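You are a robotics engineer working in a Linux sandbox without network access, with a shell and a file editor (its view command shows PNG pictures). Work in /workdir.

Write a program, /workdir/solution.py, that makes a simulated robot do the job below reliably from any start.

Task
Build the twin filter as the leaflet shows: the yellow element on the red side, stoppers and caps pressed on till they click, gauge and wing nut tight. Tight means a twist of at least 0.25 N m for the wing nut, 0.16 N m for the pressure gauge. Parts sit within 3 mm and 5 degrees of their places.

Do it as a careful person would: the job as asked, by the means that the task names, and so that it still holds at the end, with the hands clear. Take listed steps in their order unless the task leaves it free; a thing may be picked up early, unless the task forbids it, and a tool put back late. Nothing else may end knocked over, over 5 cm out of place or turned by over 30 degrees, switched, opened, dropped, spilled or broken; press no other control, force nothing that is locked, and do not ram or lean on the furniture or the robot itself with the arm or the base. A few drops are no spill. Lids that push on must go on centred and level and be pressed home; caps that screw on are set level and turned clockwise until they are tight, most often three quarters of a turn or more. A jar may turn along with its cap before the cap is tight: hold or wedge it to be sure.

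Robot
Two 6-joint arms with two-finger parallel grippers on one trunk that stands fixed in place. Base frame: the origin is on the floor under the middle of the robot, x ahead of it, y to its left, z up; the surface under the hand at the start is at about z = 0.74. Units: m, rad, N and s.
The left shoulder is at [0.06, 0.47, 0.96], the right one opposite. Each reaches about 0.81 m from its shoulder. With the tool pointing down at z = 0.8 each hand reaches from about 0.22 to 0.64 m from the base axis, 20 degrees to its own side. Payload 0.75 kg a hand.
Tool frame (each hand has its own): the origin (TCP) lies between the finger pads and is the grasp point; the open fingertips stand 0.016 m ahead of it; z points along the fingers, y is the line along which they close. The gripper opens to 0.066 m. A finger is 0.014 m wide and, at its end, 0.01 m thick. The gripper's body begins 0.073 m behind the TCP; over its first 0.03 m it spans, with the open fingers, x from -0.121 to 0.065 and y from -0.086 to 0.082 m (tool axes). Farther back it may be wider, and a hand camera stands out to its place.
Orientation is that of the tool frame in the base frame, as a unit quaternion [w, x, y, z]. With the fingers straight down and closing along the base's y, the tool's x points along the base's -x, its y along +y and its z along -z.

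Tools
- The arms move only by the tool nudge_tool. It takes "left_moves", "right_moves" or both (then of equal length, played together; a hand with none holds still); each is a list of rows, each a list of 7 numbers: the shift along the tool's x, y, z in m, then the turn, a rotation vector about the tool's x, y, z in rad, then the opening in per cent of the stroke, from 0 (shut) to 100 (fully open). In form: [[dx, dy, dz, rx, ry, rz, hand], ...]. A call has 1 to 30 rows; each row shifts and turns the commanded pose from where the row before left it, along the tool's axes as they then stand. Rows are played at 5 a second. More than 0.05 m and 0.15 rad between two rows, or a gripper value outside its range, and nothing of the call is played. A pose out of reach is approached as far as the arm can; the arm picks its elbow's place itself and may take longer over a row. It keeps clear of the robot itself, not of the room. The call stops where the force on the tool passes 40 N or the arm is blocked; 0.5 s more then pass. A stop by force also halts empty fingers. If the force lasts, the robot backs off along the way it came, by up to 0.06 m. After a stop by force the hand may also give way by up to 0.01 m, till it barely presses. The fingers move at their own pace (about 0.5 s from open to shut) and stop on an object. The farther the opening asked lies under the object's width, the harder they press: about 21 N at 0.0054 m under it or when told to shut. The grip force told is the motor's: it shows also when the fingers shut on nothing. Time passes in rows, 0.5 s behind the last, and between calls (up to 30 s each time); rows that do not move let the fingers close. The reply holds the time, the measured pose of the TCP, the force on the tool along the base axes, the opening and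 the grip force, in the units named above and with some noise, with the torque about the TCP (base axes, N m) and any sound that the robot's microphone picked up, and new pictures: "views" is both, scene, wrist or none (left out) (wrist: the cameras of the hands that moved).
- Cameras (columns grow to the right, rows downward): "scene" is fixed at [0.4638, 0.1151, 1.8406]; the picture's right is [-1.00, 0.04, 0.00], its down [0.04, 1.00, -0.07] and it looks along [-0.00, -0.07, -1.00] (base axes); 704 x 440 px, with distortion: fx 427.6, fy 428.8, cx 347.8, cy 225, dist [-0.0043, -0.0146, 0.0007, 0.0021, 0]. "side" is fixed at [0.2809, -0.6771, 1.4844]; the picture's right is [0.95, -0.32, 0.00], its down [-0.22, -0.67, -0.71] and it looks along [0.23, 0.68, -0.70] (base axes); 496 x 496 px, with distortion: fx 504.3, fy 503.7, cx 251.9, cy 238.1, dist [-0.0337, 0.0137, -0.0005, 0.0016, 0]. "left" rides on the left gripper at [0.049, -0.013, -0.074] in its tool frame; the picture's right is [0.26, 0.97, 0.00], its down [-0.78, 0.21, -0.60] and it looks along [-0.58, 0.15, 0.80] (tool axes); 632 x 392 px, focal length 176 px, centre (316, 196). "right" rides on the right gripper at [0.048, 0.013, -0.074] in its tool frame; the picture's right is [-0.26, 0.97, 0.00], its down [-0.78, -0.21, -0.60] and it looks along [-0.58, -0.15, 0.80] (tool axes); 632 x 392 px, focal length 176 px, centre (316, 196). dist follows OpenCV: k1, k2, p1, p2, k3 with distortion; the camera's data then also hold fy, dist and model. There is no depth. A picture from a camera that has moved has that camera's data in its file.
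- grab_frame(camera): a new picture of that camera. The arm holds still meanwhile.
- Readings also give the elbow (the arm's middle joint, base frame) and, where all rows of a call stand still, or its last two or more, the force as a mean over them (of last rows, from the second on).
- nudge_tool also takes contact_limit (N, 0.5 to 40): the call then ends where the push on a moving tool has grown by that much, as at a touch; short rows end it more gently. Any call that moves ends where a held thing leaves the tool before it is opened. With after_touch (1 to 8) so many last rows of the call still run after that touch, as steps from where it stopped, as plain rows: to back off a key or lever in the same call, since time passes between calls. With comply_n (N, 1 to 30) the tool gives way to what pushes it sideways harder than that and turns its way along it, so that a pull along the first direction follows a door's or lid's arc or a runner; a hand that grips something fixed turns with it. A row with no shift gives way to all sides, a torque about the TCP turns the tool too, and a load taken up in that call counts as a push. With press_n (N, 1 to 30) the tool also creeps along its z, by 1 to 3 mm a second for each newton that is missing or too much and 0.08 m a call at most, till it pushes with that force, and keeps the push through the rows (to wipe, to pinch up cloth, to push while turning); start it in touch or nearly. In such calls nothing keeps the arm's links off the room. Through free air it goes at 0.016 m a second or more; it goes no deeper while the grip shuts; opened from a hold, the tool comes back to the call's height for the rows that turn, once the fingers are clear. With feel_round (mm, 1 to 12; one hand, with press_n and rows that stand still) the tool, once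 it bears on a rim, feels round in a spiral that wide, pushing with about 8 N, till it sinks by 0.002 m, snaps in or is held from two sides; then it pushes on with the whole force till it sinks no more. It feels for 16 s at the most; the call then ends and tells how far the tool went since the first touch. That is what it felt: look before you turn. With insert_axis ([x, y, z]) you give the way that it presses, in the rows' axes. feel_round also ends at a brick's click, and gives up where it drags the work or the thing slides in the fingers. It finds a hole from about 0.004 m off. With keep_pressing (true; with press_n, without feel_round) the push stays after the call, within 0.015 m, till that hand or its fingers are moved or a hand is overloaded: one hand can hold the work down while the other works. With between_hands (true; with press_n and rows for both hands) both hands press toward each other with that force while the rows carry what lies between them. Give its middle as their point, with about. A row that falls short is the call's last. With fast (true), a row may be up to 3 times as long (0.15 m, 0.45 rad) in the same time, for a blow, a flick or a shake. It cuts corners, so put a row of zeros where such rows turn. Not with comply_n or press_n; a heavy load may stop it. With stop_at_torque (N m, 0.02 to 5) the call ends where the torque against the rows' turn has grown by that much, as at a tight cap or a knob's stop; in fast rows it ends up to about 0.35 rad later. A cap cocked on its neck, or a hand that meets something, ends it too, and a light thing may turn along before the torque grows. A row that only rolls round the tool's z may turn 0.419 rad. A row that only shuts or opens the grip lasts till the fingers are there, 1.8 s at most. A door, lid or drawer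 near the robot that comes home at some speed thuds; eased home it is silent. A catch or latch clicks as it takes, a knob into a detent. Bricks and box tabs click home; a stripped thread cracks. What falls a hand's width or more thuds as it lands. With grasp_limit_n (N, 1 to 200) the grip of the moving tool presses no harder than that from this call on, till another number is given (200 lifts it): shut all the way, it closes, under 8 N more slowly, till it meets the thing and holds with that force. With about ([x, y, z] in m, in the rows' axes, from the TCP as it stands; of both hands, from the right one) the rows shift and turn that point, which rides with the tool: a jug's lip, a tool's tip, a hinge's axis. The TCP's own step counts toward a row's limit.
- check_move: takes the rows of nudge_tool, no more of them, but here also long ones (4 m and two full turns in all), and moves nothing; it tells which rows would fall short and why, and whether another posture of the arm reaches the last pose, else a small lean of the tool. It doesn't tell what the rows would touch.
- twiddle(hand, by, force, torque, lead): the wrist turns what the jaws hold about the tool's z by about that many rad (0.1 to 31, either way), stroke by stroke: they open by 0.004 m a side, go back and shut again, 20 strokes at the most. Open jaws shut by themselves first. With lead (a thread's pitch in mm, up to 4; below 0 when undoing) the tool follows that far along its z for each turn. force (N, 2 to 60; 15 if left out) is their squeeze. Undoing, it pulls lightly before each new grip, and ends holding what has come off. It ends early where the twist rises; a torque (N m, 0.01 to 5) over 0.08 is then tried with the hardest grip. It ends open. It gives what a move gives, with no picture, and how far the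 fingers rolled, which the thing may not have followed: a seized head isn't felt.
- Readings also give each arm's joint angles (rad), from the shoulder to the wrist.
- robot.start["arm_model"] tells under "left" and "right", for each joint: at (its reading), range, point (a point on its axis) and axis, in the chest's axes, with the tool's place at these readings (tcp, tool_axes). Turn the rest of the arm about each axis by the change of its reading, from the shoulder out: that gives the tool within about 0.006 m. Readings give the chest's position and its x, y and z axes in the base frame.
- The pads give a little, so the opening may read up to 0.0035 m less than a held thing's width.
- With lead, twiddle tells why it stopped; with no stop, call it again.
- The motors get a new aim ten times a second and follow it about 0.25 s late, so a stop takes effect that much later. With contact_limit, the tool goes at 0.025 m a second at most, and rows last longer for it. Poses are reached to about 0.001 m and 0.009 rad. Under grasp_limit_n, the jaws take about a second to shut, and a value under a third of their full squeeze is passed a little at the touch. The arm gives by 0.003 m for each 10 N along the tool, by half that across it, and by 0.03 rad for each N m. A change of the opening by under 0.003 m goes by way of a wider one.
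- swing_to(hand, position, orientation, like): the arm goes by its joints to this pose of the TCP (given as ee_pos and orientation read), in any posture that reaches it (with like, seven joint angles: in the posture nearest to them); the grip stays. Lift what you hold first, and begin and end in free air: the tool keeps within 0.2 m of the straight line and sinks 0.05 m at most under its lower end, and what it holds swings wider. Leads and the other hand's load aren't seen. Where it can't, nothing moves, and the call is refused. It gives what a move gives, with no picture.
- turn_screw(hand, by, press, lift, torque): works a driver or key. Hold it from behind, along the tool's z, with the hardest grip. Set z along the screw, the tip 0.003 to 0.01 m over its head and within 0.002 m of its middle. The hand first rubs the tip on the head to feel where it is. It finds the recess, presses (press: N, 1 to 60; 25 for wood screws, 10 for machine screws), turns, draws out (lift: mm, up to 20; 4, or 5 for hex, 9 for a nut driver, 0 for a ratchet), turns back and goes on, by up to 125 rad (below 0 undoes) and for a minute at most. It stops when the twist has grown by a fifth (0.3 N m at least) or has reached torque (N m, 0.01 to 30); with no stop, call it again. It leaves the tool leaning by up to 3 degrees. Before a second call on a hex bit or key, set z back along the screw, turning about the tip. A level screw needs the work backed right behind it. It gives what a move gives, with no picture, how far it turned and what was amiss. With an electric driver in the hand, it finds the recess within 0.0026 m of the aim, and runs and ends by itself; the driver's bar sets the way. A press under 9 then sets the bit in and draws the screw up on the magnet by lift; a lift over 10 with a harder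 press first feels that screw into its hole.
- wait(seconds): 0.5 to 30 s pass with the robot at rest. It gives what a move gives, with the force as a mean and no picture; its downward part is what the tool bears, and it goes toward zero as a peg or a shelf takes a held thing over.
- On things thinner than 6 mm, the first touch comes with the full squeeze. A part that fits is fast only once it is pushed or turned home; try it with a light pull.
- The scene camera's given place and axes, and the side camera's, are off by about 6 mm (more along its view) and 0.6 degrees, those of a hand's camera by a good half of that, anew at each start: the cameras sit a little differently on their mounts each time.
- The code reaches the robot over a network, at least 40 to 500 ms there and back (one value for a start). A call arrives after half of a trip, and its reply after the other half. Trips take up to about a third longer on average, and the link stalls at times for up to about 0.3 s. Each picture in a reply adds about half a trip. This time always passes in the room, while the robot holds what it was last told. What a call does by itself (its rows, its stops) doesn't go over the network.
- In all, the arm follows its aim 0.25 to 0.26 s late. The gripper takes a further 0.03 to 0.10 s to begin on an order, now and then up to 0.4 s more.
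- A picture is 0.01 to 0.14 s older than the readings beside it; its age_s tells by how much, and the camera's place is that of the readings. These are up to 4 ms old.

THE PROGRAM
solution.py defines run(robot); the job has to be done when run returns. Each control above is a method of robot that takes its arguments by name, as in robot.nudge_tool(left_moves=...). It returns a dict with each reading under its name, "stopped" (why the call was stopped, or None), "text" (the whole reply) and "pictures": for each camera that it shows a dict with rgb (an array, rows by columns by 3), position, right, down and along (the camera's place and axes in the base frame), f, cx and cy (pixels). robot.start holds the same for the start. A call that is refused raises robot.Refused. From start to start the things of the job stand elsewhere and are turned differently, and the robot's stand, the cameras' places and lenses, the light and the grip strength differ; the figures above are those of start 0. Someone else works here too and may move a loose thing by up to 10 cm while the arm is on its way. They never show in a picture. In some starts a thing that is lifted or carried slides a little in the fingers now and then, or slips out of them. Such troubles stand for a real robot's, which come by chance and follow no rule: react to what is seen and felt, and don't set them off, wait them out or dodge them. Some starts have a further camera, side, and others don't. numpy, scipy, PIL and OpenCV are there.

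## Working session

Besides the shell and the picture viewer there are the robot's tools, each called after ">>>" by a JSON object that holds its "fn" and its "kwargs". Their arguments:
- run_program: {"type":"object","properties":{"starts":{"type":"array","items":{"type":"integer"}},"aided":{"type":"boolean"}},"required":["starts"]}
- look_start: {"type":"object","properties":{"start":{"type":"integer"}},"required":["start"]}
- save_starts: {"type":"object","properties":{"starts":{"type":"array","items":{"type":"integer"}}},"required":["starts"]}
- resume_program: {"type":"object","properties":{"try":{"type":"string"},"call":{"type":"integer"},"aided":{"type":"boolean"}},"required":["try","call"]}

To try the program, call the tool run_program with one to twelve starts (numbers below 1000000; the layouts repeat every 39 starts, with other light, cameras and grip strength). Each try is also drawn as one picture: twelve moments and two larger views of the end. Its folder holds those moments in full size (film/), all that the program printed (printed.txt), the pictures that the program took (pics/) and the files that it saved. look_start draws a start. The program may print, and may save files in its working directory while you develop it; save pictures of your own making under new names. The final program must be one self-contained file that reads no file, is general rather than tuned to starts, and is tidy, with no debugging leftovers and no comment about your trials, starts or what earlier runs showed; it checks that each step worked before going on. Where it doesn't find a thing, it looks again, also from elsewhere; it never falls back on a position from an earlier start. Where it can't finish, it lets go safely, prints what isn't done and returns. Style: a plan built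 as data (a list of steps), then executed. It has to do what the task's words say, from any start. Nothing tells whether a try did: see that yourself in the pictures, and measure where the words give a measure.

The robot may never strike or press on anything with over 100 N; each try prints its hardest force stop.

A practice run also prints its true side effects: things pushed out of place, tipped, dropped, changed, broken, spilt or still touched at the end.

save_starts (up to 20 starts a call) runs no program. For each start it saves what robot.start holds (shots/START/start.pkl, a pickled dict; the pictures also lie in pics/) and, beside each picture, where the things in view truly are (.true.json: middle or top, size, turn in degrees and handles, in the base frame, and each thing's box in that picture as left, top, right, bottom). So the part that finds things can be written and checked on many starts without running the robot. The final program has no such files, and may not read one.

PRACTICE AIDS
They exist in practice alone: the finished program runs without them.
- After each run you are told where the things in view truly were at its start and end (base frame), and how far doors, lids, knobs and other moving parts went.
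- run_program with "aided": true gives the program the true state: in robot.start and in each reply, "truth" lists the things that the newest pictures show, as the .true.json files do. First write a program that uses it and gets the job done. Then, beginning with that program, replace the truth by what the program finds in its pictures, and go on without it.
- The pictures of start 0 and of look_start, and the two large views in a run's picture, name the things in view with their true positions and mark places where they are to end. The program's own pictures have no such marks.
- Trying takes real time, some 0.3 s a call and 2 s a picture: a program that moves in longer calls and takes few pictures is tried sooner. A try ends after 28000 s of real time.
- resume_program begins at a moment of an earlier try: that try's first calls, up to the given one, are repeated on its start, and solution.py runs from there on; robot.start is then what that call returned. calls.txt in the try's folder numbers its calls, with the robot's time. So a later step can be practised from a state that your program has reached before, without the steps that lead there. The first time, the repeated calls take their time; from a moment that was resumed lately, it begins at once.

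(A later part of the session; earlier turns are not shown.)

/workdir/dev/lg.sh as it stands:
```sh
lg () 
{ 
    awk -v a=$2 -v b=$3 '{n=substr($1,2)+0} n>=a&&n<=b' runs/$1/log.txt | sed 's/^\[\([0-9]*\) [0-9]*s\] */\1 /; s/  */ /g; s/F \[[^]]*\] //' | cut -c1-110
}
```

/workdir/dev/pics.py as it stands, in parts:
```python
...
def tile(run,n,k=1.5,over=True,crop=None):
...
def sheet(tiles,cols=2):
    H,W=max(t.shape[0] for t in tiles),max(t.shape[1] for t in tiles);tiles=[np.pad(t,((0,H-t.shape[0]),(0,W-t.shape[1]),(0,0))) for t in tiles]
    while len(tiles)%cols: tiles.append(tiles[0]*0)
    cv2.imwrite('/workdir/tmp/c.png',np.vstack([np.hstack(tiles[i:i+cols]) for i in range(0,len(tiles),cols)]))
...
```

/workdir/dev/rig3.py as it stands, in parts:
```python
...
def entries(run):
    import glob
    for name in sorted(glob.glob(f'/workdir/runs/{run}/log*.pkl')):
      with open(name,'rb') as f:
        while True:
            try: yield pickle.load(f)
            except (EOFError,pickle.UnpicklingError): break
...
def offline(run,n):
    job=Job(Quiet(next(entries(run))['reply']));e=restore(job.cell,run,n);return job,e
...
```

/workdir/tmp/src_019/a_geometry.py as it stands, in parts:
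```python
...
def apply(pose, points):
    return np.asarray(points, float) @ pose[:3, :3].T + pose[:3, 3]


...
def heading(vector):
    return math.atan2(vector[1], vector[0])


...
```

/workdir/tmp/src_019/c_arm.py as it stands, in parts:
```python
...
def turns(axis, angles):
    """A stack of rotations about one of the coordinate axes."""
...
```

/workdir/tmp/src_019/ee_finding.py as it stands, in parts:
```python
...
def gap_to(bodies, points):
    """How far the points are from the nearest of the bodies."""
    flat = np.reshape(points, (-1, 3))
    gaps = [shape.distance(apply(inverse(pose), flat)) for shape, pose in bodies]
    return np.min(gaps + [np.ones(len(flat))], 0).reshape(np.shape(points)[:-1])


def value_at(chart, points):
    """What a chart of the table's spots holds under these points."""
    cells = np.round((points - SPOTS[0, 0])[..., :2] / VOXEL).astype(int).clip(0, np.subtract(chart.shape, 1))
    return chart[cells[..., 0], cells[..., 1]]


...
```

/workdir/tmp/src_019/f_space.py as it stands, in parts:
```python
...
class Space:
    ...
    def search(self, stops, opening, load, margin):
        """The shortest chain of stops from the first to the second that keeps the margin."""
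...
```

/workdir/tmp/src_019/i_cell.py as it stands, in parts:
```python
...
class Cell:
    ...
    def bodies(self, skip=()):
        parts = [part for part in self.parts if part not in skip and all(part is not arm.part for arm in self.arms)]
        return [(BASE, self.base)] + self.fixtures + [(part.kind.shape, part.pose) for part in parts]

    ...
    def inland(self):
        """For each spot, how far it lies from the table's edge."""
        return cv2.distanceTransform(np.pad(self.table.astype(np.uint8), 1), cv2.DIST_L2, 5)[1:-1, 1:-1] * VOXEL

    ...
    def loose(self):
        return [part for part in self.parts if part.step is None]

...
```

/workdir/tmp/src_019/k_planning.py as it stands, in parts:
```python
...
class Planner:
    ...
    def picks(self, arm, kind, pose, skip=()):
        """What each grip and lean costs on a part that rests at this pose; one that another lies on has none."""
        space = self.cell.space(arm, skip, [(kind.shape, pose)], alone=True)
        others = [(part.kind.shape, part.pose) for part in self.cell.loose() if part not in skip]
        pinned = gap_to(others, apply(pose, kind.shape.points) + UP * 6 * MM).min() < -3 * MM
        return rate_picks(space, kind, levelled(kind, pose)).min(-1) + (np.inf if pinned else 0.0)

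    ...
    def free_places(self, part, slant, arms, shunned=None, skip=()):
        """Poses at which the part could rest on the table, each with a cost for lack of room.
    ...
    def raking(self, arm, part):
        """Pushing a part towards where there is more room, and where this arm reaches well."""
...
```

```bash
cd /workdir; source dev/lg.sh; lg 019_start17 88 108; grep -E "^\[(12[0-9]|13[0-9]) " runs/019_start17/log.txt | grep -E "to |F " | cut -c1-120|tail -16; grep -E "TEXT" runs/019_start17/log.txt | head -20 | cut -c1-200; grep -E "^\[(25[2-9]|26[0-9]) " runs/019_start21/log.txt | cut -c1-140; grep "^\[160 " runs/019_start21/log.txt
```

```text
88 MOVE press the red cap on the red port | right red port cap cost 2.2 cpu 59
88 grasp 0 lean 30 az 23 cost 2.2 raised 0.0
90 sight 0.80 89 sur 3 False [ 2.1 -0.2 -0.8 -0.6 -0.8 0. ]
90 rival 0.71 101 merits 4.7 4.1 tilt 179
90 grasp 0 lean 30 az 23 cost 2.5 raised 0.0
92 sight 0.77 89 sur 0 False [ 0.2 -0.1 -0.4 -0.1 0. -0. ]
92 rival 0.68 101 merits 4.4 3.8 tilt 179
92 grasp 0 lean 30 az 23 cost 2.5 raised 0.0
97 at grasp 3 [-0.5 -0.6 -4. -0.3 0.3 -0.2] 
100 gripped 23.2 force 32.6
102 held 0.64 79 False [-0.2 -0.2 0. -0.2 -0.3 0.1] op 23.2
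104 held 0.63 81 False [ 0.1 -0.1 -0.9 -1.1 0.7 0.6] op 23.2
104 base 0.57 320 [-0.1 0.6 -0.9 -0. 0. -0.2]
104 hover [-2. 3.2 32. ] tilt 1.3 op 23.2 true [-2. 3. 31.5] tilt 1
106 held 0.60 78 False [-0.4 -0.2 -0.4 0.1 1.8 -0.1] op 23.2
106 base 0.59 256 [ 1.2 -1.1 -0.2 -0.1 0.1 -0.1]
106 hover [-0.5 -0.1 19.2] tilt 1.8 op 23.2 true [ 0. -1. 18.5] tilt 1
107 to 14 [ 0.9 -0.2 13.4] tilt 0.2 op 23.2 
108 to 11 [-1.9 2.2 14.1] tilt 0.8 op 23.2 
[120 360s]     hover [-1.9  0.9 20.8] tilt 0.6 F [ -3. -12.   2.] op 23.2 true [-1.7 -0.5 20.5] tilt 1
[122 363s]     hover [ 0.4 -0.  19.8] tilt 0.4 F [ 2.  8. -4.] op 23.2 true [ 0.3 -1.6 19.5] tilt 1
[123 365s]     to 14 [ 0.2  1.2 12.2] tilt 0.3 F [-1. -3.  4.] op 23.2 
[124 367s]     to 11 [-0.6  0.7 12.2] tilt 0.2 F [ 1.  4. -3.] op 23.2 
[125 368s]     to 8 [-0.4  1.4  9.3] tilt 0.3 F [2. 1. 4.] op 23.2 
[126 369s]     to 5 [-0.5  1.2  5.4] tilt 0.3 F [ 2. -1.  3.] op 23.2 
[127 371s]     to 2 [-1.2  1.1  3.9] tilt 0.4 F [ 0. -2.  4.] op 23.2 
[128 372s]     to -1 [-1.4  1.2  2.9] tilt 0.6 F [2. 2. 6.] op 23.2 
[129 374s]     to -2 [-1.   0.7  1.8] tilt 0.5 F [ -3. -11.   6.] op 23.2 
[130 375s]     F 6 [ 1.1 -0.5  2.8] tilt 0.8 F [ 6. 14. -2.] op 23.2 
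[131 376s]     F 9 [ 1.  -0.6  2. ] tilt 1.2 F [ 1. -4. 12.] op 23.2 
[132 378s]     F 12 [ 1.  -1.4  1.8] tilt 1.1 F [ 9. 19. 14.] op 23.2 
[133 379s]     F 15 [ 1.6 -2.3  0.8] tilt 1.5 F [ 2. -2. 14.] op 23.2 
[134 380s]     F 18 [ 1.4 -1.5  1.4] tilt 1.8 F [ 6.  4. 17.] op 23.2 
[135 382s]     F 21 [ 1.8 -1.6  1.2] tilt 1.8 F [ 6.  3. 18.] op 22.8 
[136 383s]     F 24 [ 2.7 -2.7  1.9] tilt 2.7 F [ 7.  8. 24.] op 23.0 
[228 578s] TEXT ['heard: snap']
[869 1746s] TEXT ['heard: snap']
[921 1893s] TEXT ['heard: thud']
[1108 2372s] TEXT ['heard: thud']
[1281 2795s] TEXT ['heard: snap']
[1311 2855s] TEXT ['heard: snap']
[252 656s]     to 14 [-1.1  0.3 14.7] tilt 0.1 F [3. 1. 4.] op 22.5 
[253 658s]     to 11 [-0.8  0.5 11.9] tilt 0.2 F [2. 2. 4.] op 22.5 
[254 659s]     to 8 [-0.1  0.5  8. ] tilt 0.1 F [-0.  0.  2.] op 22.5 
[255 660s]     to 5 [-0.1  0.5  5.2] tilt 0.0 F [2. 0. 2.] op 22.5 
[256 661s]     to 2 [-0.1  0.9  1.6] tilt 0.1 F [3. 1. 4.] op 22.5 
[257 662s]     to -1 [-0.3  1.1  1.6] tilt 0.1 F [ 0. -1.  9.] op 22.5 
[258 664s]     to -2 [-0.6  1.4  1.6] tilt 0.2 F [ 1. -2. 11.] op 22.5 
[259 665s]     F 6 [ 0.2 -0.1  0.6] tilt 0.1 F [10.  9. -1.] op 22.5 
[260 666s]     F 9 [ 0.7 -0.6  0.1] tilt 0.2 F [ 7.  7. -2.] op 22.5 
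[261 667s]     F 12 [ 0.5 -0.4  0.6] tilt 0.2 F [ 0. -2. -3.] op 22.5 
[262 669s]     F 15 [ 0.5 -0.4  0.6] tilt 0.2 F [6. 5. 0.] op 22.5 
[263 670s]     F 18 [ 0.5 -0.3  0.1] tilt 0.1 F [6. 4. 2.] op 22.5 
[264 671s]     F 21 [0.7 0.  0.1] tilt 0.1 F [2. 0. 3.] op 22.5 
[265 672s]     F 24 [0.8 0.1 0.1] tilt 0.0 F [4. 3. 8.] op 22.5 
[265 672s] TROUBLE the blue port cap does not click
[160 459s] TEXT ['right hand out of reach, approached as far as the arm can: row 1 (row 1: joint 2 at its end (1 is at the shoulder); short by 0.015 m and 0.017 rad)']
[160 459s] TROUBLE back the right arm refused a move: row 1 steps farther than a row can; nothing moved
```

```bash
cd /workdir; cat > tmp/a11.py <<'EOF'
import re,glob,collections,numpy as np
out=[];G=[]
for f in sorted(glob.glob('runs/01[689]*/log.txt')):
    L=open(f).read().split('\n');kind=''
    for i,l in enumerate(L):
        if 'MOVE' in l: kind=l.split('|')[1].split('cost')[0].split()[-1]
        if 'heard: snap' in l:
            m=re.search(r'\]\s+(F \d+|to -?\d+).*F \[(.*?)\]',L[i+1])
            if m: out.append((kind,m[1],float(m[2].split()[2])))
        m=re.search(r'at grasp (\S+) \[(.*?)\]',l)
        if m: G.append((kind,float(m[1]),*map(float,m[2].split()[:3])))
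for k in('cap','stopper'):
    c=collections.defaultdict(list)
    for o in out:
        if o[0]==k: c[o[1]].append(o[2])
    print(k,{a:(len(b),round(np.mean(b))) for a,b in sorted(c.items())})
for k in sorted({g[0] for g in G}):
    a=np.array([g[1:] for g in G if g[0]==k]);print(k,len(a),'z pct',np.percentile(a[:,3],[0,2,10,50,90,98,100]).round(1),'xy',np.percentile(np.hypot(a[:,1],a[:,2]),[50,90,99]).round(1))
a=np.array([g[1:] for g in G])
for s in np.unique(a[:,0]): print(s,(a[:,0]==s).sum(),np.percentile(a[a[:,0]==s,3],[0,10,50,90,100]).round(1))
EOF
python tmp/a11.py; cat tmp/a3.py; cd dev; python ../tmp/a3.py 019_start17 112 136 right | cut -c1-150 | head -30
```

```text
cap {'F 12': (6, 11), 'F 15': (1, 12), 'F 18': (1, 17), 'F 6': (26, 6), 'F 9': (7, 12), 'to -1': (3, 11), 'to -2': (7, 11), 'to 2': (1, 10)}
stopper {'F 6': (2, 6), 'to -3': (40, 9), 'to 1': (7, 5), 'to 4': (2, 0)}
cap 73 z pct [-4.8 -3.9 -1.9 -0.3  0.5  0.7  0.8] xy [0.8 1.8 2.1]
element 58 z pct [-4.6 -3.6 -1.2 -0.4  0.6  0.8  0.8] xy [0.7 1.9 2.9]
gauge 248 z pct [-5.5 -3.3 -1.8 -0.4  0.6  0.8  1. ] xy [0.9 1.8 2.6]
lid 57 z pct [-3.6 -2.9 -2.1 -0.6  0.5  0.7  6.2] xy [1.  2.2 3.1]
nut 263 z pct [-16.1  -4.1  -2.5  -0.4   0.6   0.8   3.7] xy [0.8 1.5 2.4]
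ring 80 z pct [-2.6 -1.5 -1.   0.   0.7  1.3  1.9] xy [0.8 1.5 2.2]
stopper 59 z pct [-2.2 -2.1 -1.5 -0.4  0.4  0.6  0.7] xy [0.7 1.6 2. ]
tube 65 z pct [-4.5 -3.8 -2.8 -0.4  0.4  0.7  0.9] xy [0.9 1.6 2.2]
yoke 33 z pct [-1.7 -1.7 -1.5 -0.1  0.6  0.8  0.8] xy [0.9 1.5 1.9]
0.0 686 [-16.1  -1.7  -0.3   0.6   3.7]
1.5 213 [-5.5 -2.8 -0.9  0.3  0.8]
3.0 31 [-4.5 -2.5  0.1  1.   1.9]
5.0 5 [-3.1 -1.7  2.1  2.7  2.9]
7.0 1 [6.2 6.2 6.2 6.2 6.2]
import sys; sys.path[:0]=['/workdir/dev']
from rig3 import *
np.set_printoptions(precision=3)
run=sys.argv[1];a0,a1=map(int,sys.argv[2:4]);side=sys.argv[4]
job,e=offline(run,a0);c=job.cell;a=c.arms[SIDES.index(side)]
for e in entries(run):
    if e['n']>a1: break
    if e['n']>=a0 and side+'_opening' in e['reply']:
        a.take(e['reply']);sp=c.space(a,[a.part] if a.part else [])
        b=hand_balls(side,round(a.opening/MM));w=apply(a.pose,b[:,:3]);g=gap_to(c.bodies([a.part]),w)-b[:,3]
        print(e['n'],a.read,'room %.3f'%a.room(a.joints),'clear %.1f'%(sp.clearance(a.joints[None],a.opening)[0]*1e3),(b[g.argmin()]*1e3).round(),'%.1f'%(g.min()*1e3),e['reply'][side+'_ft_torque'])
print(e['reply'].keys()) if len(sys.argv)>5 else 0
112 [ 1.223  0.96   0.965 -0.342  0.724  0.536] room 0.210 clear 8.2 [ 7. 14. 14.  2.] 8.2 [0.13, -0.09, 0.08]
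113 [ 1.227  0.949  0.99  -0.356  0.7    0.55 ] room 0.221 clear 8.6 [  7. -14.  14.   2.] 8.6 [-0.13, 0.09, -0.04]
114 [ 1.227  0.949  0.991 -0.356  0.7    0.55 ] room 0.221 clear 8.6 [  7. -14.  14.   2.] 8.6 [-0.09, 0.06, -0.05]
115 [ 1.227  0.951  0.988 -0.358  0.691  0.553] room 0.219 clear 7.7 [  7. -14.  14.   2.] 7.7 [-0.15, 0.03, -0.07]
116 [ 1.227  0.951  0.986 -0.358  0.691  0.553] room 0.219 clear 8.0 [  7. -14.  14.   2.] 8.0 [-0.11, 0.05, -0.04]
117 [ 1.227  0.946  0.995 -0.353  0.702  0.546] room 0.224 clear 9.2 [  7. -14.  14.   2.] 9.2 [0.04, -0.05, 0.03]
118 [ 1.227  0.946  0.995 -0.353  0.702  0.546] room 0.224 clear 9.2 [  7. -14.  14.   2.] 9.2 [0.07, -0.04, -0.02]
119 [ 1.225  0.946  0.993 -0.354  0.688  0.545] room 0.224 clear 9.2 [  7. -14.  14.   2.] 9.2 [-0.15, 0.1, -0.07]
120 [ 1.225  0.946  0.991 -0.354  0.686  0.545] room 0.224 clear 9.5 [  7. -14.  14.   2.] 9.5 [-0.15, 0.09, -0.1]
121 [ 1.225  0.946  0.991 -0.347  0.702  0.536] room 0.224 clear 9.7 [  7. -14.  14.   2.] 9.7 [0.14, -0.1, 0.03]
122 [ 1.225  0.946  0.991 -0.347  0.702  0.536] room 0.224 clear 9.7 [  7. -14.  14.   2.] 9.7 [0.15, -0.07, 0.07]
123 [ 1.223  0.96   0.991 -0.351  0.686  0.539] room 0.210 clear 5.5 [ 4. 14. 14.  2.] 5.5 [-0.13, 0.05, -0.07]
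124 [ 1.222  0.96   0.991 -0.342  0.682  0.536] room 0.210 clear 4.9 [  7. -14.  14.   2.] 4.9 [0.13, -0.06, 0.05]
125 [ 1.222  0.962  1.    -0.353  0.667  0.541] room 0.208 clear 4.5 [  4. -14.  14.   2.] 4.5 [-0.08, 0.06, -0.11]
126 [ 1.222  0.969  1.    -0.354  0.66   0.543] room 0.201 clear 3.9 [ 17. -28. -41.  12.] 3.9 [-0.11, -0.04, -0.03]
127 [ 1.222  0.972  1.    -0.354  0.654  0.545] room 0.198 clear 3.4 [  2. -14.  14.   2.] 3.4 [-0.12, 0.03, -0.05]
128 [ 1.222  0.974  1.    -0.356  0.651  0.552] room 0.196 clear 2.8 [  7. -14.  14.   2.] 2.8 [-0.18, 0.06, -0.06]
129 [ 1.225  0.976  1.    -0.367  0.654  0.559] room 0.194 clear 1.7 [ 7. 14. 14.  2.] 1.7 [0.21, 0.01, 0.06]
130 [ 1.22   0.97   1.002 -0.335  0.665  0.541] room 0.200 clear 1.7 [ 17. -28. -41.  12.] 1.7 [0.25, -0.12, 0.1]
131 [ 1.22   0.974  0.995 -0.332  0.672  0.548] room 0.196 clear 1.5 [ 17. -28. -41.  12.] 1.5 [-0.14, 0.02, -0.07]
132 [ 1.22   0.97   1.005 -0.33   0.661  0.541] room 0.200 clear 1.4 [ 17. -28. -41.  12.] 1.4 [-0.18, -0.17, 0.03]
133 [ 1.22   0.972  1.002 -0.323  0.668  0.539] room 0.198 clear 0.5 [  7. -14.  14.   2.] 0.5 [0.18, -0.36, 0.18]
134 [ 1.218  0.972  1.    -0.319  0.668  0.545] room 0.198 clear 0.9 [ 17. -28. -41.  12.] 0.9 [0.09, -0.4, 0.17]
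135 [ 1.218  0.972  1.    -0.318  0.67   0.543] room 0.198 clear 0.6 [ 17. -28. -41.  12.] 0.6 [0.21, -0.49, 0.23]
136 [ 1.215  0.97   0.997 -0.295  0.681  0.531] room 0.200 clear 0.5 [ 17. -28. -41.  12.] 0.5 [-0.03, -0.57, 0.21]
```

```bash
cd /workdir; source dev/lg.sh; lg 019_start28 808 866; echo; lg 019_start23 878 1000 | grep -v -E "hover|base|to -?[0-9]|turn"
```

```text
811 base 0.80 121 [-0.2 1.2 -0.1 0.1 -0. 0.1]
811 inspect 0.83 158 False [ 0.3 -0.5 0.3 -0.1 -0.3 0.1]
811 DONE lay the yoke over the rod and the lids true [0.7 1.2 0.2] tilt 0 ([0.439, -0.049], -88.0)
813 MOVE screw on the wing nut | right wing nut cost 2.6 cpu 258
813 grasp 1 lean 20 az 0 cost 2.6 raised 0.0
815 sight 0.70 153 sur 0 False [-0. 0.3 0.1 0.1 0.1 -0.1]
815 grasp 1 lean 20 az 0 cost 2.6 raised 0.0
817 sight 0.67 145 sur 0 False [ 0.1 0.3 -0.1 -0.1 -0.2 0. ]
817 grasp 1 lean 20 az 0 cost 2.6 raised 0.0
820 at grasp 0 [ 0.8 0.2 0.1 0.2 -0.2 0.1] 
822 gripped 17.2 force 26.1
823 TEXT ['stopped in row 7 (right hand): the held thing left the tool; the commanded pose is now the measured
823 TROUBLE the right arm was stopped: stopped in row 7 (right hand): the held thing left the tool; the comman
828 scene base 0.77 [-0.8 -1.1 -0.2 0. -0. -0. ]
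846 found wing nut 0.98 [ 263. -298. 751.] tilt 127 true-est [ 0. 0. -3.] tilt 120
846 STOCK missing []
846 TROUBLE no hand can get at the wing nut
847 scene base 0.77 [ 0. -0. -0.2 0. -0. 0. ]
865 found wing nut 0.87 [ 263. -298. 750.] tilt 122 true-est [ 0. 0. -2.] tilt 120
865 STOCK missing []
865 TROUBLE no hand can get at the wing nut
866 scene base 0.77 [-0. 0. -0.2 0. -0. -0. ]

879 inspect 0.83 111 False [ 0.3 -0.3 -0.1 -0.3 0.1 0.2]
879 DONE lay the yoke over the rod and the lids true [1.3 0.2 0.2] tilt 0 ([0.37, 0.036], -89.0)
881 MOVE screw on the wing nut | right wing nut cost 3.0 cpu 331
881 grasp 0 lean 20 az 0 cost 3.0 raised 0.0
884 sight 0.76 153 sur 1 False [-0.3 0.5 0.8 0.5 0.5 -0. ]
884 grasp 0 lean 20 az 0 cost 3.0 raised 0.0
886 sight 0.76 152 sur 1 False [ 0.3 -0.6 -0.5 0. 0.3 0. ]
886 grasp 0 lean 20 az 0 cost 3.1 raised 0.0
890 at grasp 0 [ 1. 0.8 0.3 0. -0.3 0.1] 
892 gripped 47.0 force 22.1
893 DROP lift wing nut [ 490. -268. 748.]
895 TROUBLE dropped on purpose
919 found wing nut 1.01 [ 560. -112. 749.] tilt 90 true-est [ 1. -1. -0.] tilt 90
919 STOCK missing []
919 MOVE screw on the wing nut | right wing nut cost 7.4 ('to', array([ 587., -452.])) cpu 355
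919 grasp 0 lean -110 az 0 cost 2.5 raised 0.0
922 sight 0.73 146 sur 6 False [ 0.4 -0.1 1.2 -0.5 3.1 -0. ]
922 grasp 0 lean -110 az 0 cost 2.7 raised 0.0
924 sight 0.66 147 sur 1 False [ 0.8 -0. 0.1 -0.1 -0.4 0.1]
924 grasp 0 lean -110 az 0 cost 2.6 raised 0.0
927 at grasp 0 [ 0.1 0.5 0.2 0.2 -0.1 0. ] 
929 gripped 46.6 force 22.0
931 held 0.55 127 False [-1. -0. 0.5 0.4 0.5 -0.8] op 46.6
934 held 0.52 127 False [-1.1 0.1 0.7 0.5 0.7 -1. ] op 46.6
942 DONE screw on the wing nut true [ 476.6 185.9 -178.3] tilt 90 ([0.37, 0.036], -89.0)
944 MOVE screw on the wing nut | right wing nut cost 4.9 cpu 358
944 grasp 0 lean 50 az 1 cost 4.9 raised 0.0
947 sight 0.57 147 sur 2 False [-1.3 0.7 -0.5 -0.3 -0.2 1.2]
947 rival 0.38 148 merits 3.2 0.9 tilt 92
947 grasp 0 lean 50 az 1 cost 4.9 raised 0.0
949 sight 0.62 147 sur 8 True [-0.1 0.5 0.9 -7.3 12.2 -1.7]
949 grasp 0 lean 50 az 1 cost 5.3 raised 0.0
955 at grasp 5 [ 1.8 0.9 2.1 0. -0.4 0. ] 
958 gripped 46.5 force 21.2
959 TEXT ['stopped in row 6 (right hand): the held thing left the tool; the commanded pose is now the measured
959 TROUBLE the right arm was stopped: stopped in row 6 (right hand): the held thing left the tool; the comman
982 found wing nut 1.05 [ 572. -425. 748.] tilt 114 true-est [ 0. -1. -0.] tilt 115
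982 STOCK missing []
982 MOVE screw on the wing nut | right wing nut cost 6.7 cpu 375
982 grasp 0 lean 90 az 1 cost 6.7 raised 0.0
985 sight 0.70 141 sur 1 False [ 0.3 0.4 0.4 -1.6 -0.6 -0.3]
985 grasp 0 lean 90 az 1 cost 7.1 raised 0.2
987 sight 0.65 143 sur 2 False [ 0.8 0.4 1. -0.4 -0.4 0.2]
987 grasp 0 lean 90 az 1 cost 6.5 raised 0.0
993 at grasp 5 [ 1.2 1. 2.9 -0.1 -0.1 0.2] STRAINED
996 gripped 47.2 force 21.8
998 held 0.64 130 False [ 1.6 0.5 0.5 -0.1 -0.7 1. ] op 47.2
```

```bash
cd /workdir; source dev/lg.sh; lg 019_start23 934 942; cat dev/pics.py; cd dev; python pics.py zoom 019_start23 947 949 985 987
```

```text
934 held 0.52 127 False [-1.1 0.1 0.7 0.5 0.7 -1. ] op 46.6
936 to 5 [2. 1.9 2.3] tilt 0.2 op 46.6 
937 to 2 [0.4 2.2 1.1] tilt 0.2 op 46.6 
938 to -1 [0.6 0.6 1.2] tilt 0.2 op 46.6 
939 to -4 [-1.6 -0.3 0.4] tilt 0.2 op 46.6 
942 DONE screw on the wing nut true [ 476.6 185.9 -178.3] tilt 90 ([0.37, 0.036], -89.0)
"""python dev/pics.py run n1 n2 ... : wrist/scene pictures nearest to these calls, with the known parts drawn in"""
from rig3 import *
def draw(im,pic,shape,pose,col,k):
    for u in visible_edges(pic,shape,pose)[1]: cv2.circle(im,tuple(np.round((u+.5)*k-.5).astype(int)),1,col,-1)
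def tile(run,n,k=1.5,over=True,crop=None):
    for e in entries(run):
        if e['n']>=n and e['reply'].get('pictures') and e['n']>0: break
    job,_=offline(run,e['n']);cell=job.cell;pic=picture_of(cell,e);im=cv2.resize(pic.rgb[:,:,::-1],None,fx=k,fy=k,interpolation=cv2.INTER_CUBIC)
    if over:
        for p in cell.parts:
            held=[a for a in cell.arms if a.part is p];P=held[0].pose@held[0].held if held else p.pose
            draw(im,cell.views([pic],p.kind.shape,P)[0],p.kind.shape,P,(0,0,255) if held else (255,0,255),k)
        for shape,P in cell.fixtures[1:]+[(BASE,cell.base)]: draw(im,cell.views([pic],shape,P)[0],shape,P,(255,0,0),k)
    if crop: x,y,w,h=[int(v*k) for v in crop];im=im[y:y+h,x:x+w].copy()
    cv2.putText(im,f"{run} {e['n']}",(5,18),0,.6,(0,255,255),2);return im
def sheet(tiles,cols=2):
    H,W=max(t.shape[0] for t in tiles),max(t.shape[1] for t in tiles);tiles=[np.pad(t,((0,H-t.shape[0]),(0,W-t.shape[1]),(0,0))) for t in tiles]
    while len(tiles)%cols: tiles.append(tiles[0]*0)
    cv2.imwrite('/workdir/tmp/c.png',np.vstack([np.hstack(tiles[i:i+cols]) for i in range(0,len(tiles),cols)]))
if __name__=='__main__':
    T=[];run=None;over=True;k=1.25;crop=None
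    for a in sys.argv[1:]:
        if a=='plain': over=False
        elif a=='zoom': k,crop=2.6,(200,100,240,200)
        elif 'start' in a: run=a
        else: T.append(tile(run,int(a),k,over,crop))
    sheet(T,3 if crop else 2);print('ok')
ok
```

View /workdir/tmp/c.png

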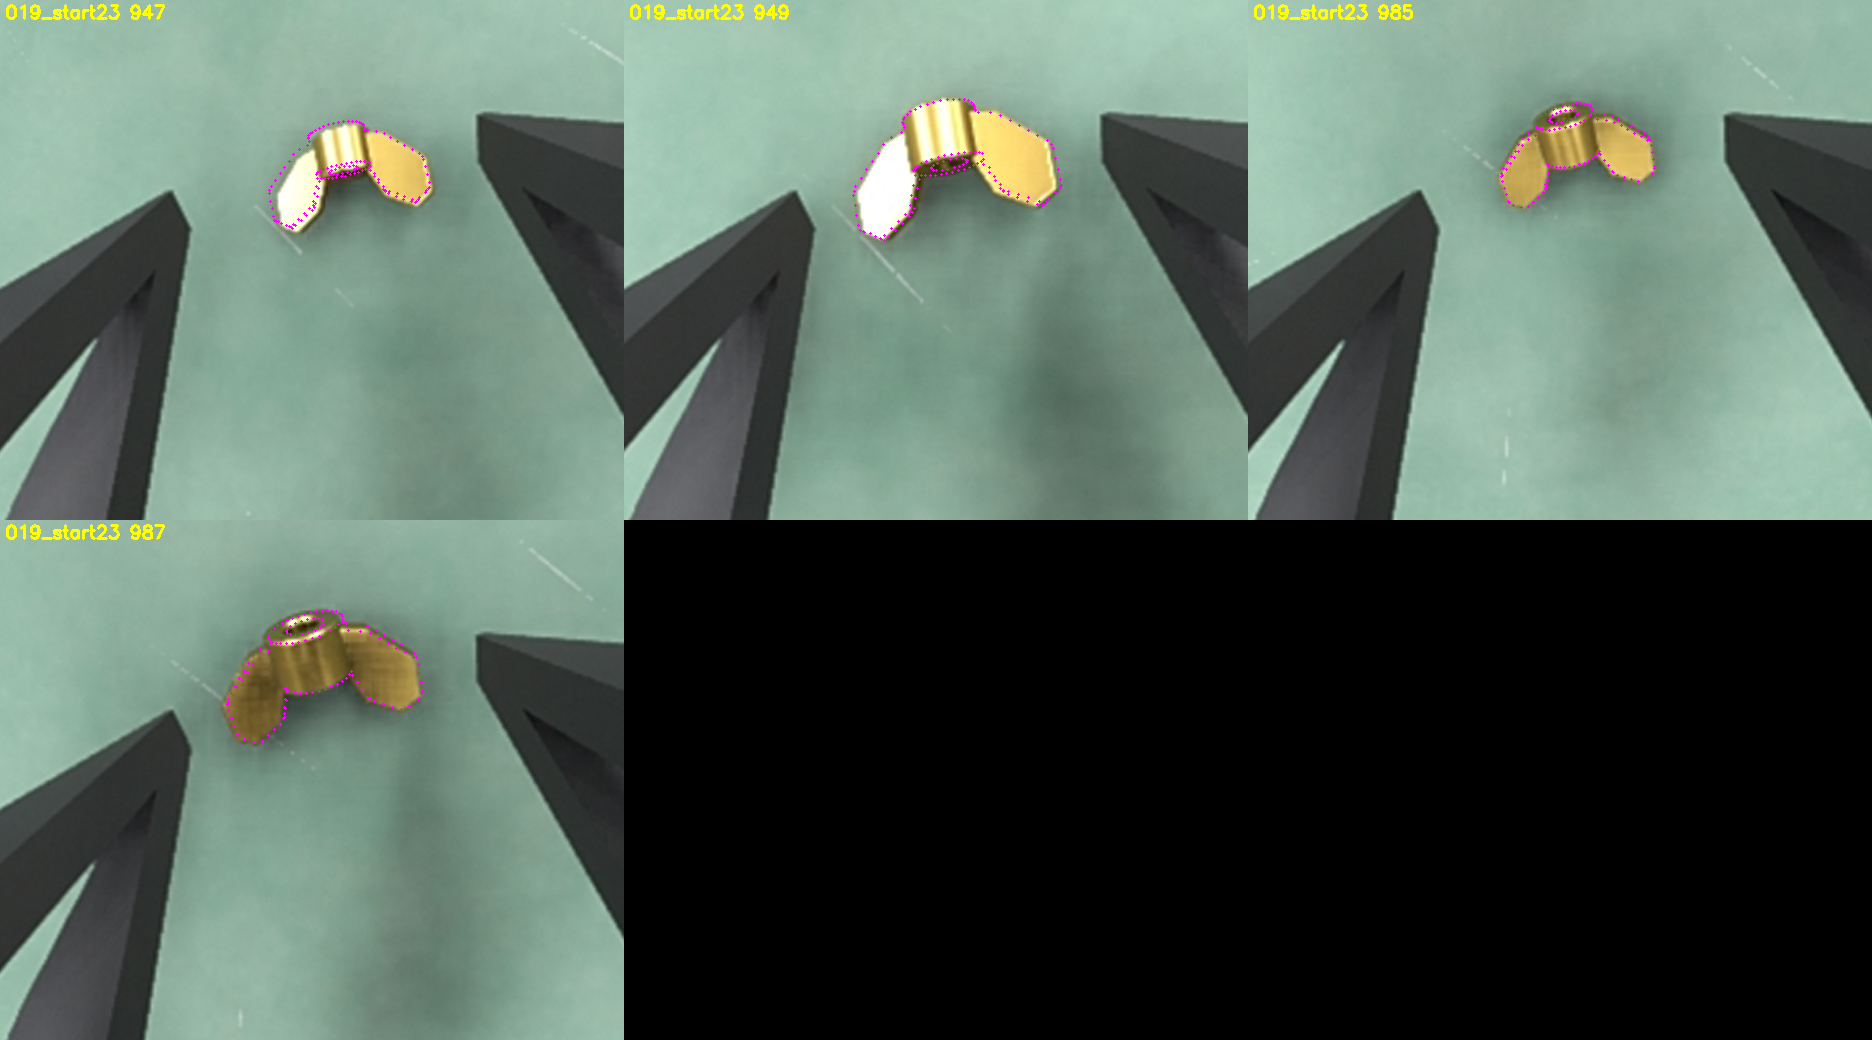

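```bash
cd /workdir/dev; cat > ../tmp/a12.py <<'EOF'
import sys; sys.path[:0]=['/workdir/dev']
from rig3 import *
np.set_printoptions(precision=3)
job,e=offline('019_start28',866);c=job.cell;pl=job.planner
p=[p for p in c.loose()][0];print(p.pose,c.fixtures[2][1][:3,3],heading(c.fixtures[2][1][:3,0])/DEG)
pts=apply(p.pose,p.kind.shape.points);print('gap',gap_to(c.bodies([p]),pts).min(),pts[:,2].min(),value_at(c.inland(),pts).min())
for a in c.arms: print(pl.picks(a,NUT,p.pose,[p]).min(1), pl.raking(a,p).cost)
for way in turns(2,AZIMUTHS)[::2,:,0]:
    path = pts + np.linspace(0.2, 0.8, 4)[:, None, None] * RAKE * way
    print(way.round(1),(gap_to(c.bodies([p]), path + UP * 3 * MM).min(1)*1e3).round(),value_at(c.inland(), path[-1]).min())
EOF
python ../tmp/a12.py; python - <<'EOF'
from pics import *
T=[tile('019_start28',846,4,True,(380,120,160,130))]
for e in entries('019_start28'):
    if 828<e['n']<846 and 'right' in e['reply'].get('pictures',{}): T.append(tile('019_start28',e['n'],1.2))
sheet(T,2)
EOF
```

```text
[[ 0.933 -0.248 -0.262  0.267]
 [-0.353 -0.479 -0.804 -0.287]
 [ 0.074  0.842 -0.534  0.757]
 [ 0.     0.     0.     1.   ]] [ 0.377 -0.303  0.74 ] -89.90157148832594
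gap 0.02188732951957882 0.7397959876013483 0.0
[inf inf] inf
[1.059   inf] inf
[1. 0. 0.] [12.  2. -2. -3.] 0.032
[0.9 0.5 0. ] [13.  5. -1. -3.] 0.028
[0.5 0.9 0. ] [17. 12.  7.  2.] 0.012
[0. 1. 0.] [22. 22. 22. 22.] 0.0
[-0.5  0.9  0. ] [27. 32. 37. 42.] 0.0
[-0.9  0.5  0. ] [31. 39. 48. 56.] 0.0
[-1.  0.  0.] [32. 42. 52. 62.] 0.0
[-0.9 -0.5  0. ] [31. 39. 48. 57.] 0.0
[-0.5 -0.9  0. ] [27. 32. 37. 42.] 0.0
[-0. -1.  0.] [22. 22. 22. 22.] 0.0
[ 0.5 -0.9  0. ] [17. 12.  7.  3.] 0.012
[ 0.9 -0.5  0. ] [13.  5. -1. -3.] 0.028
```

View /workdir/tmp/c.png

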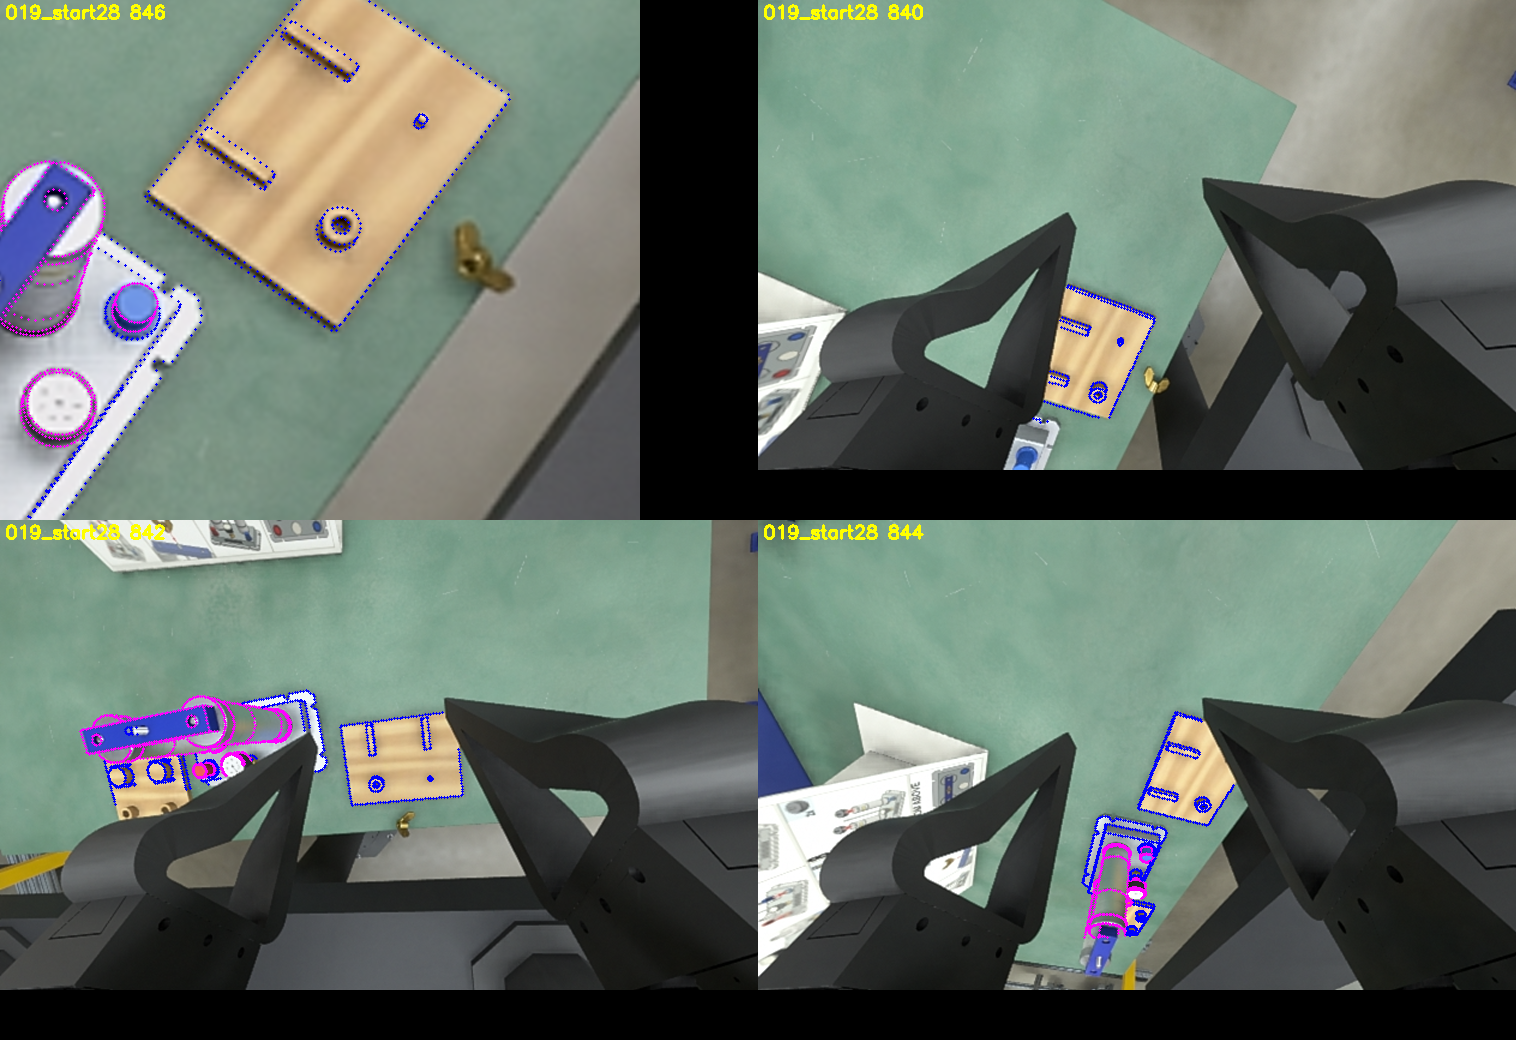

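```bash
cd /workdir/dev; cat > ../tmp/a12.py <<'EOF'
import sys; sys.path[:0]=['/workdir/dev']
from rig3 import *
np.set_printoptions(precision=1)
job,e=offline('019_start28',866);c=job.cell;pl=job.planner
p=[p for p in c.loose()][0];a=c.arms[1]
pk=pl.picks(a,NUT,p.pose,[p]);print(dict(zip((LEANS/DEG).round()[np.isfinite(pk[0])],pk[0][np.isfinite(pk[0])].round(1))))
for slant in(0,90,114):
  for (place,cr),_ in zip(pl.free_places(p,slant,[a]),range(6)):
    t=pl.picks(a,NUT,place,[p]);print(slant,(place[:2,3]*1e3).round(),(LEANS/DEG).round()[np.isfinite(t[0])])
EOF
python ../tmp/a12.py
```

```text
{np.float64(-160.0): np.float64(1.1), np.float64(160.0): np.float64(3.4), np.float64(170.0): np.float64(3.2)}
0 [ 616. -432.] [-40. -30. -20. -10.   0.  10.  20.  30.  40.  50.  60.]
0 [ 612. -452.] [-40. -30. -20. -10.   0.  10.  20.  30.  40.  50.  60.]
0 [ 440. -556.] [-40. -30. -20. -10.   0.  10.  20.  30.  40.  50.  60.]
0 [ 616. -512.] [-40. -30. -20. -10.   0.  10.  20.  30.  40.  50.  60.]
0 [ 604. -488.] [-40. -30. -20. -10.   0.  10.  20.  30.  40.  50.  60.]
0 [ 604. -508.] [-40. -30. -20. -10.   0.  10.  20.  30.  40.  50.  60.]
90 [ 567. -568.] [-120. -110. -100.  -90.  -80.  -70.  -60.  -50.  -40.   50.   60.   70.   80.   90.  100.  110.  120.]
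90 [ 607. -495.] [-130. -120. -110. -100.  -90.  -80.   80.   90.  100.  110.  120.  130.  140.]
90 [ 604. -449.] [-130. -120. -110. -100.  -90.  -80.   80.   90.  100.  110.  120.  130.  140.]
90 [ 615. -517.] [-110. -100.  -90.  -80.  -70.  -60.  -50.  -40.   50.   60.   70.   80.   90.  100.  110.]
90 [ 544. -543.] [-130. -120. -110. -100.  -90.  -80.  -70.  -60.  -50.   60.   70.   80.   90.  100.  110.  120.  130.  140.]
90 [ 617. -540.] [-100.  -90.  -80.  -70.  -60.  -50.  -40.   50.   60.   70.   80.   90.  100.]
114 [ 598. -452.] [-150. -140. -130. -120. -110. -100.  110.  120.  130.  140.  150.  160.]
114 [ 466. -552.] [-150. -140. -130. -120. -110. -100.  -90.  -80.   80.   90.  100.  110.  120.  130.  140.  150.  160.]
114 [ 615. -397.] [-120. -110. -100.  -90.  -80.  -70.  -60.   80.   90.  100.  110.  120.]
114 [ 606. -525.] [-130. -120. -110. -100.  -90.  -80.  -70.  -60.   80.   90.  100.  110.  120.  130.]
114 [ 605. -524.] [-150. -140. -130. -120. -110. -100.  -90.  100.  110.  120.  130.  140.  150.  160.]
114 [ 531. -547.] [-150. -140. -130. -120. -110. -100.  -90.   90.  100.  110.  120.  130.  140.  150.  160.]
```

```bash
cd /workdir; source dev/lg.sh; lg 019_start17 269 292 | grep -v -E "base"; lg 019_start20 169 182; lg 019_start20 521 530; cd dev; python pics.py plain zoom 019_start17 272 274 240 019_start20 172 524 526
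```

```text
269 found blue port cap 1.17 [ 571. -101. 749.] tilt 2 true-est [ 1. -1. 0.] tilt 180
269 STOCK missing []
269 MOVE press the blue cap on the blue port | right blue port cap cost 1.6 cpu 105
269 grasp 0 lean 20 az 0 cost 1.6 raised 0.0
271 sight 0.80 89 sur 4 False [ 1.3 0.2 0.4 -1.3 1.4 -0. ]
271 rival 0.76 101 merits 4.6 4.6 tilt 180
271 grasp 0 lean 20 az 3 cost 1.7 raised 0.0
273 sight 0.77 88 sur 0 False [-0.1 0.2 -0.3 0.1 0.3 0. ]
273 rival 0.72 100 merits 4.4 4.2 tilt 179
273 grasp 0 lean 20 az 3 cost 1.6 raised 0.0
279 at grasp 0 [-0.2 0.2 -0.6 0.1 0.3 -0.3] 
281 gripped 23.1 force 33.2
283 held 0.73 78 False [-0.6 -0.2 -0. 0. 0.4 -0. ] op 23.1
285 held 0.68 75 False [-0.7 -0.4 0.8 0.2 1.5 -0.1] op 23.1
285 hover [ 0.2 0.6 24.9] tilt 1.4 op 23.1 true [ 0.2 -1.4 25.5] tilt 180
287 held 0.75 75 False [-0.8 -0.3 1.1 0. 1.6 -0. ] op 23.1
287 hover [-0.6 0.6 17.8] tilt 0.3 op 23.1 true [-0.8 -1.3 18.5] tilt 179
289 held 0.70 76 False [-0.5 -0.2 0.4 0. 1.4 -0. ] op 23.1
289 hover [ 0.7 -0.3 17.5] tilt 0.3 op 23.1 true [ 0.1 -2.3 17.5] tilt 179
290 to 14 [-0.3 0.4 14.7] tilt 0.1 op 23.1 
291 to 11 [-0.9 0.3 13.3] tilt 0.1 op 23.1 
292 to 8 [-0.6 0.5 12.9] tilt 0.2 op 23.1 
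169 found blue port cap 1.03 [343. 9. 749.] tilt 9 true-est [-1. 0. 4.] tilt 154
169 STOCK missing []
169 MOVE press the blue cap on the blue port | left blue port cap cost 1.4 cpu 72
169 grasp 0 lean 0 az 21 cost 1.4 raised 0.0
172 sight 0.63 65 sur 6 False [-0.8 3.3 0.5 -1.2 0.3 -0. ]
172 rival 0.57 76 merits 2.5 2.3 tilt 170
172 grasp 0 lean -10 az 22 cost 1.9 raised 0.0
174 sight 0.63 66 sur 1 False [-0.6 -1. -0.1 -0.9 -0.5 0. ]
174 rival 0.55 76 merits 2.6 2.1 tilt 168
174 grasp 0 lean -10 az 22 cost 1.2 raised 0.0
178 at grasp 0 [ 0.6 0.4 -0.5 0. 0.1 -0.2] 
180 gripped 22.9 force 32.9
182 held 0.71 51 SLID [ -3. -0.5 0.8 -0.1 -11.2 -0.1] op 22.9
521 found blue port cap 1.13 [631. 547. 749.] tilt 2 true-est [-1. -2. 0.] tilt 180
521 STOCK missing []
521 MOVE press the blue cap on the blue port | left blue port cap cost 1.2 cpu 136
521 grasp 0 lean 10 az 20 cost 1.2 raised 0.0
523 sight 0.81 88 sur 2 False [-1.5 -1.3 0.5 -0.9 0.3 0. ]
523 rival 0.77 100 merits 4.7 4.6 tilt 180
523 grasp 0 lean 10 az 1 cost 1.4 raised 0.0
525 sight 0.77 88 sur 1 False [ 0.2 -0.4 -0.5 -0.2 0.3 0. ]
525 rival 0.72 100 merits 4.4 4.2 tilt 180
525 grasp 0 lean 10 az 1 cost 1.2 raised 0.0
528 at grasp 0 [-0.3 -0.6 0.5 -0. 0.1 0.1] 
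530 gripped 22.2 force 32.9
ok
```

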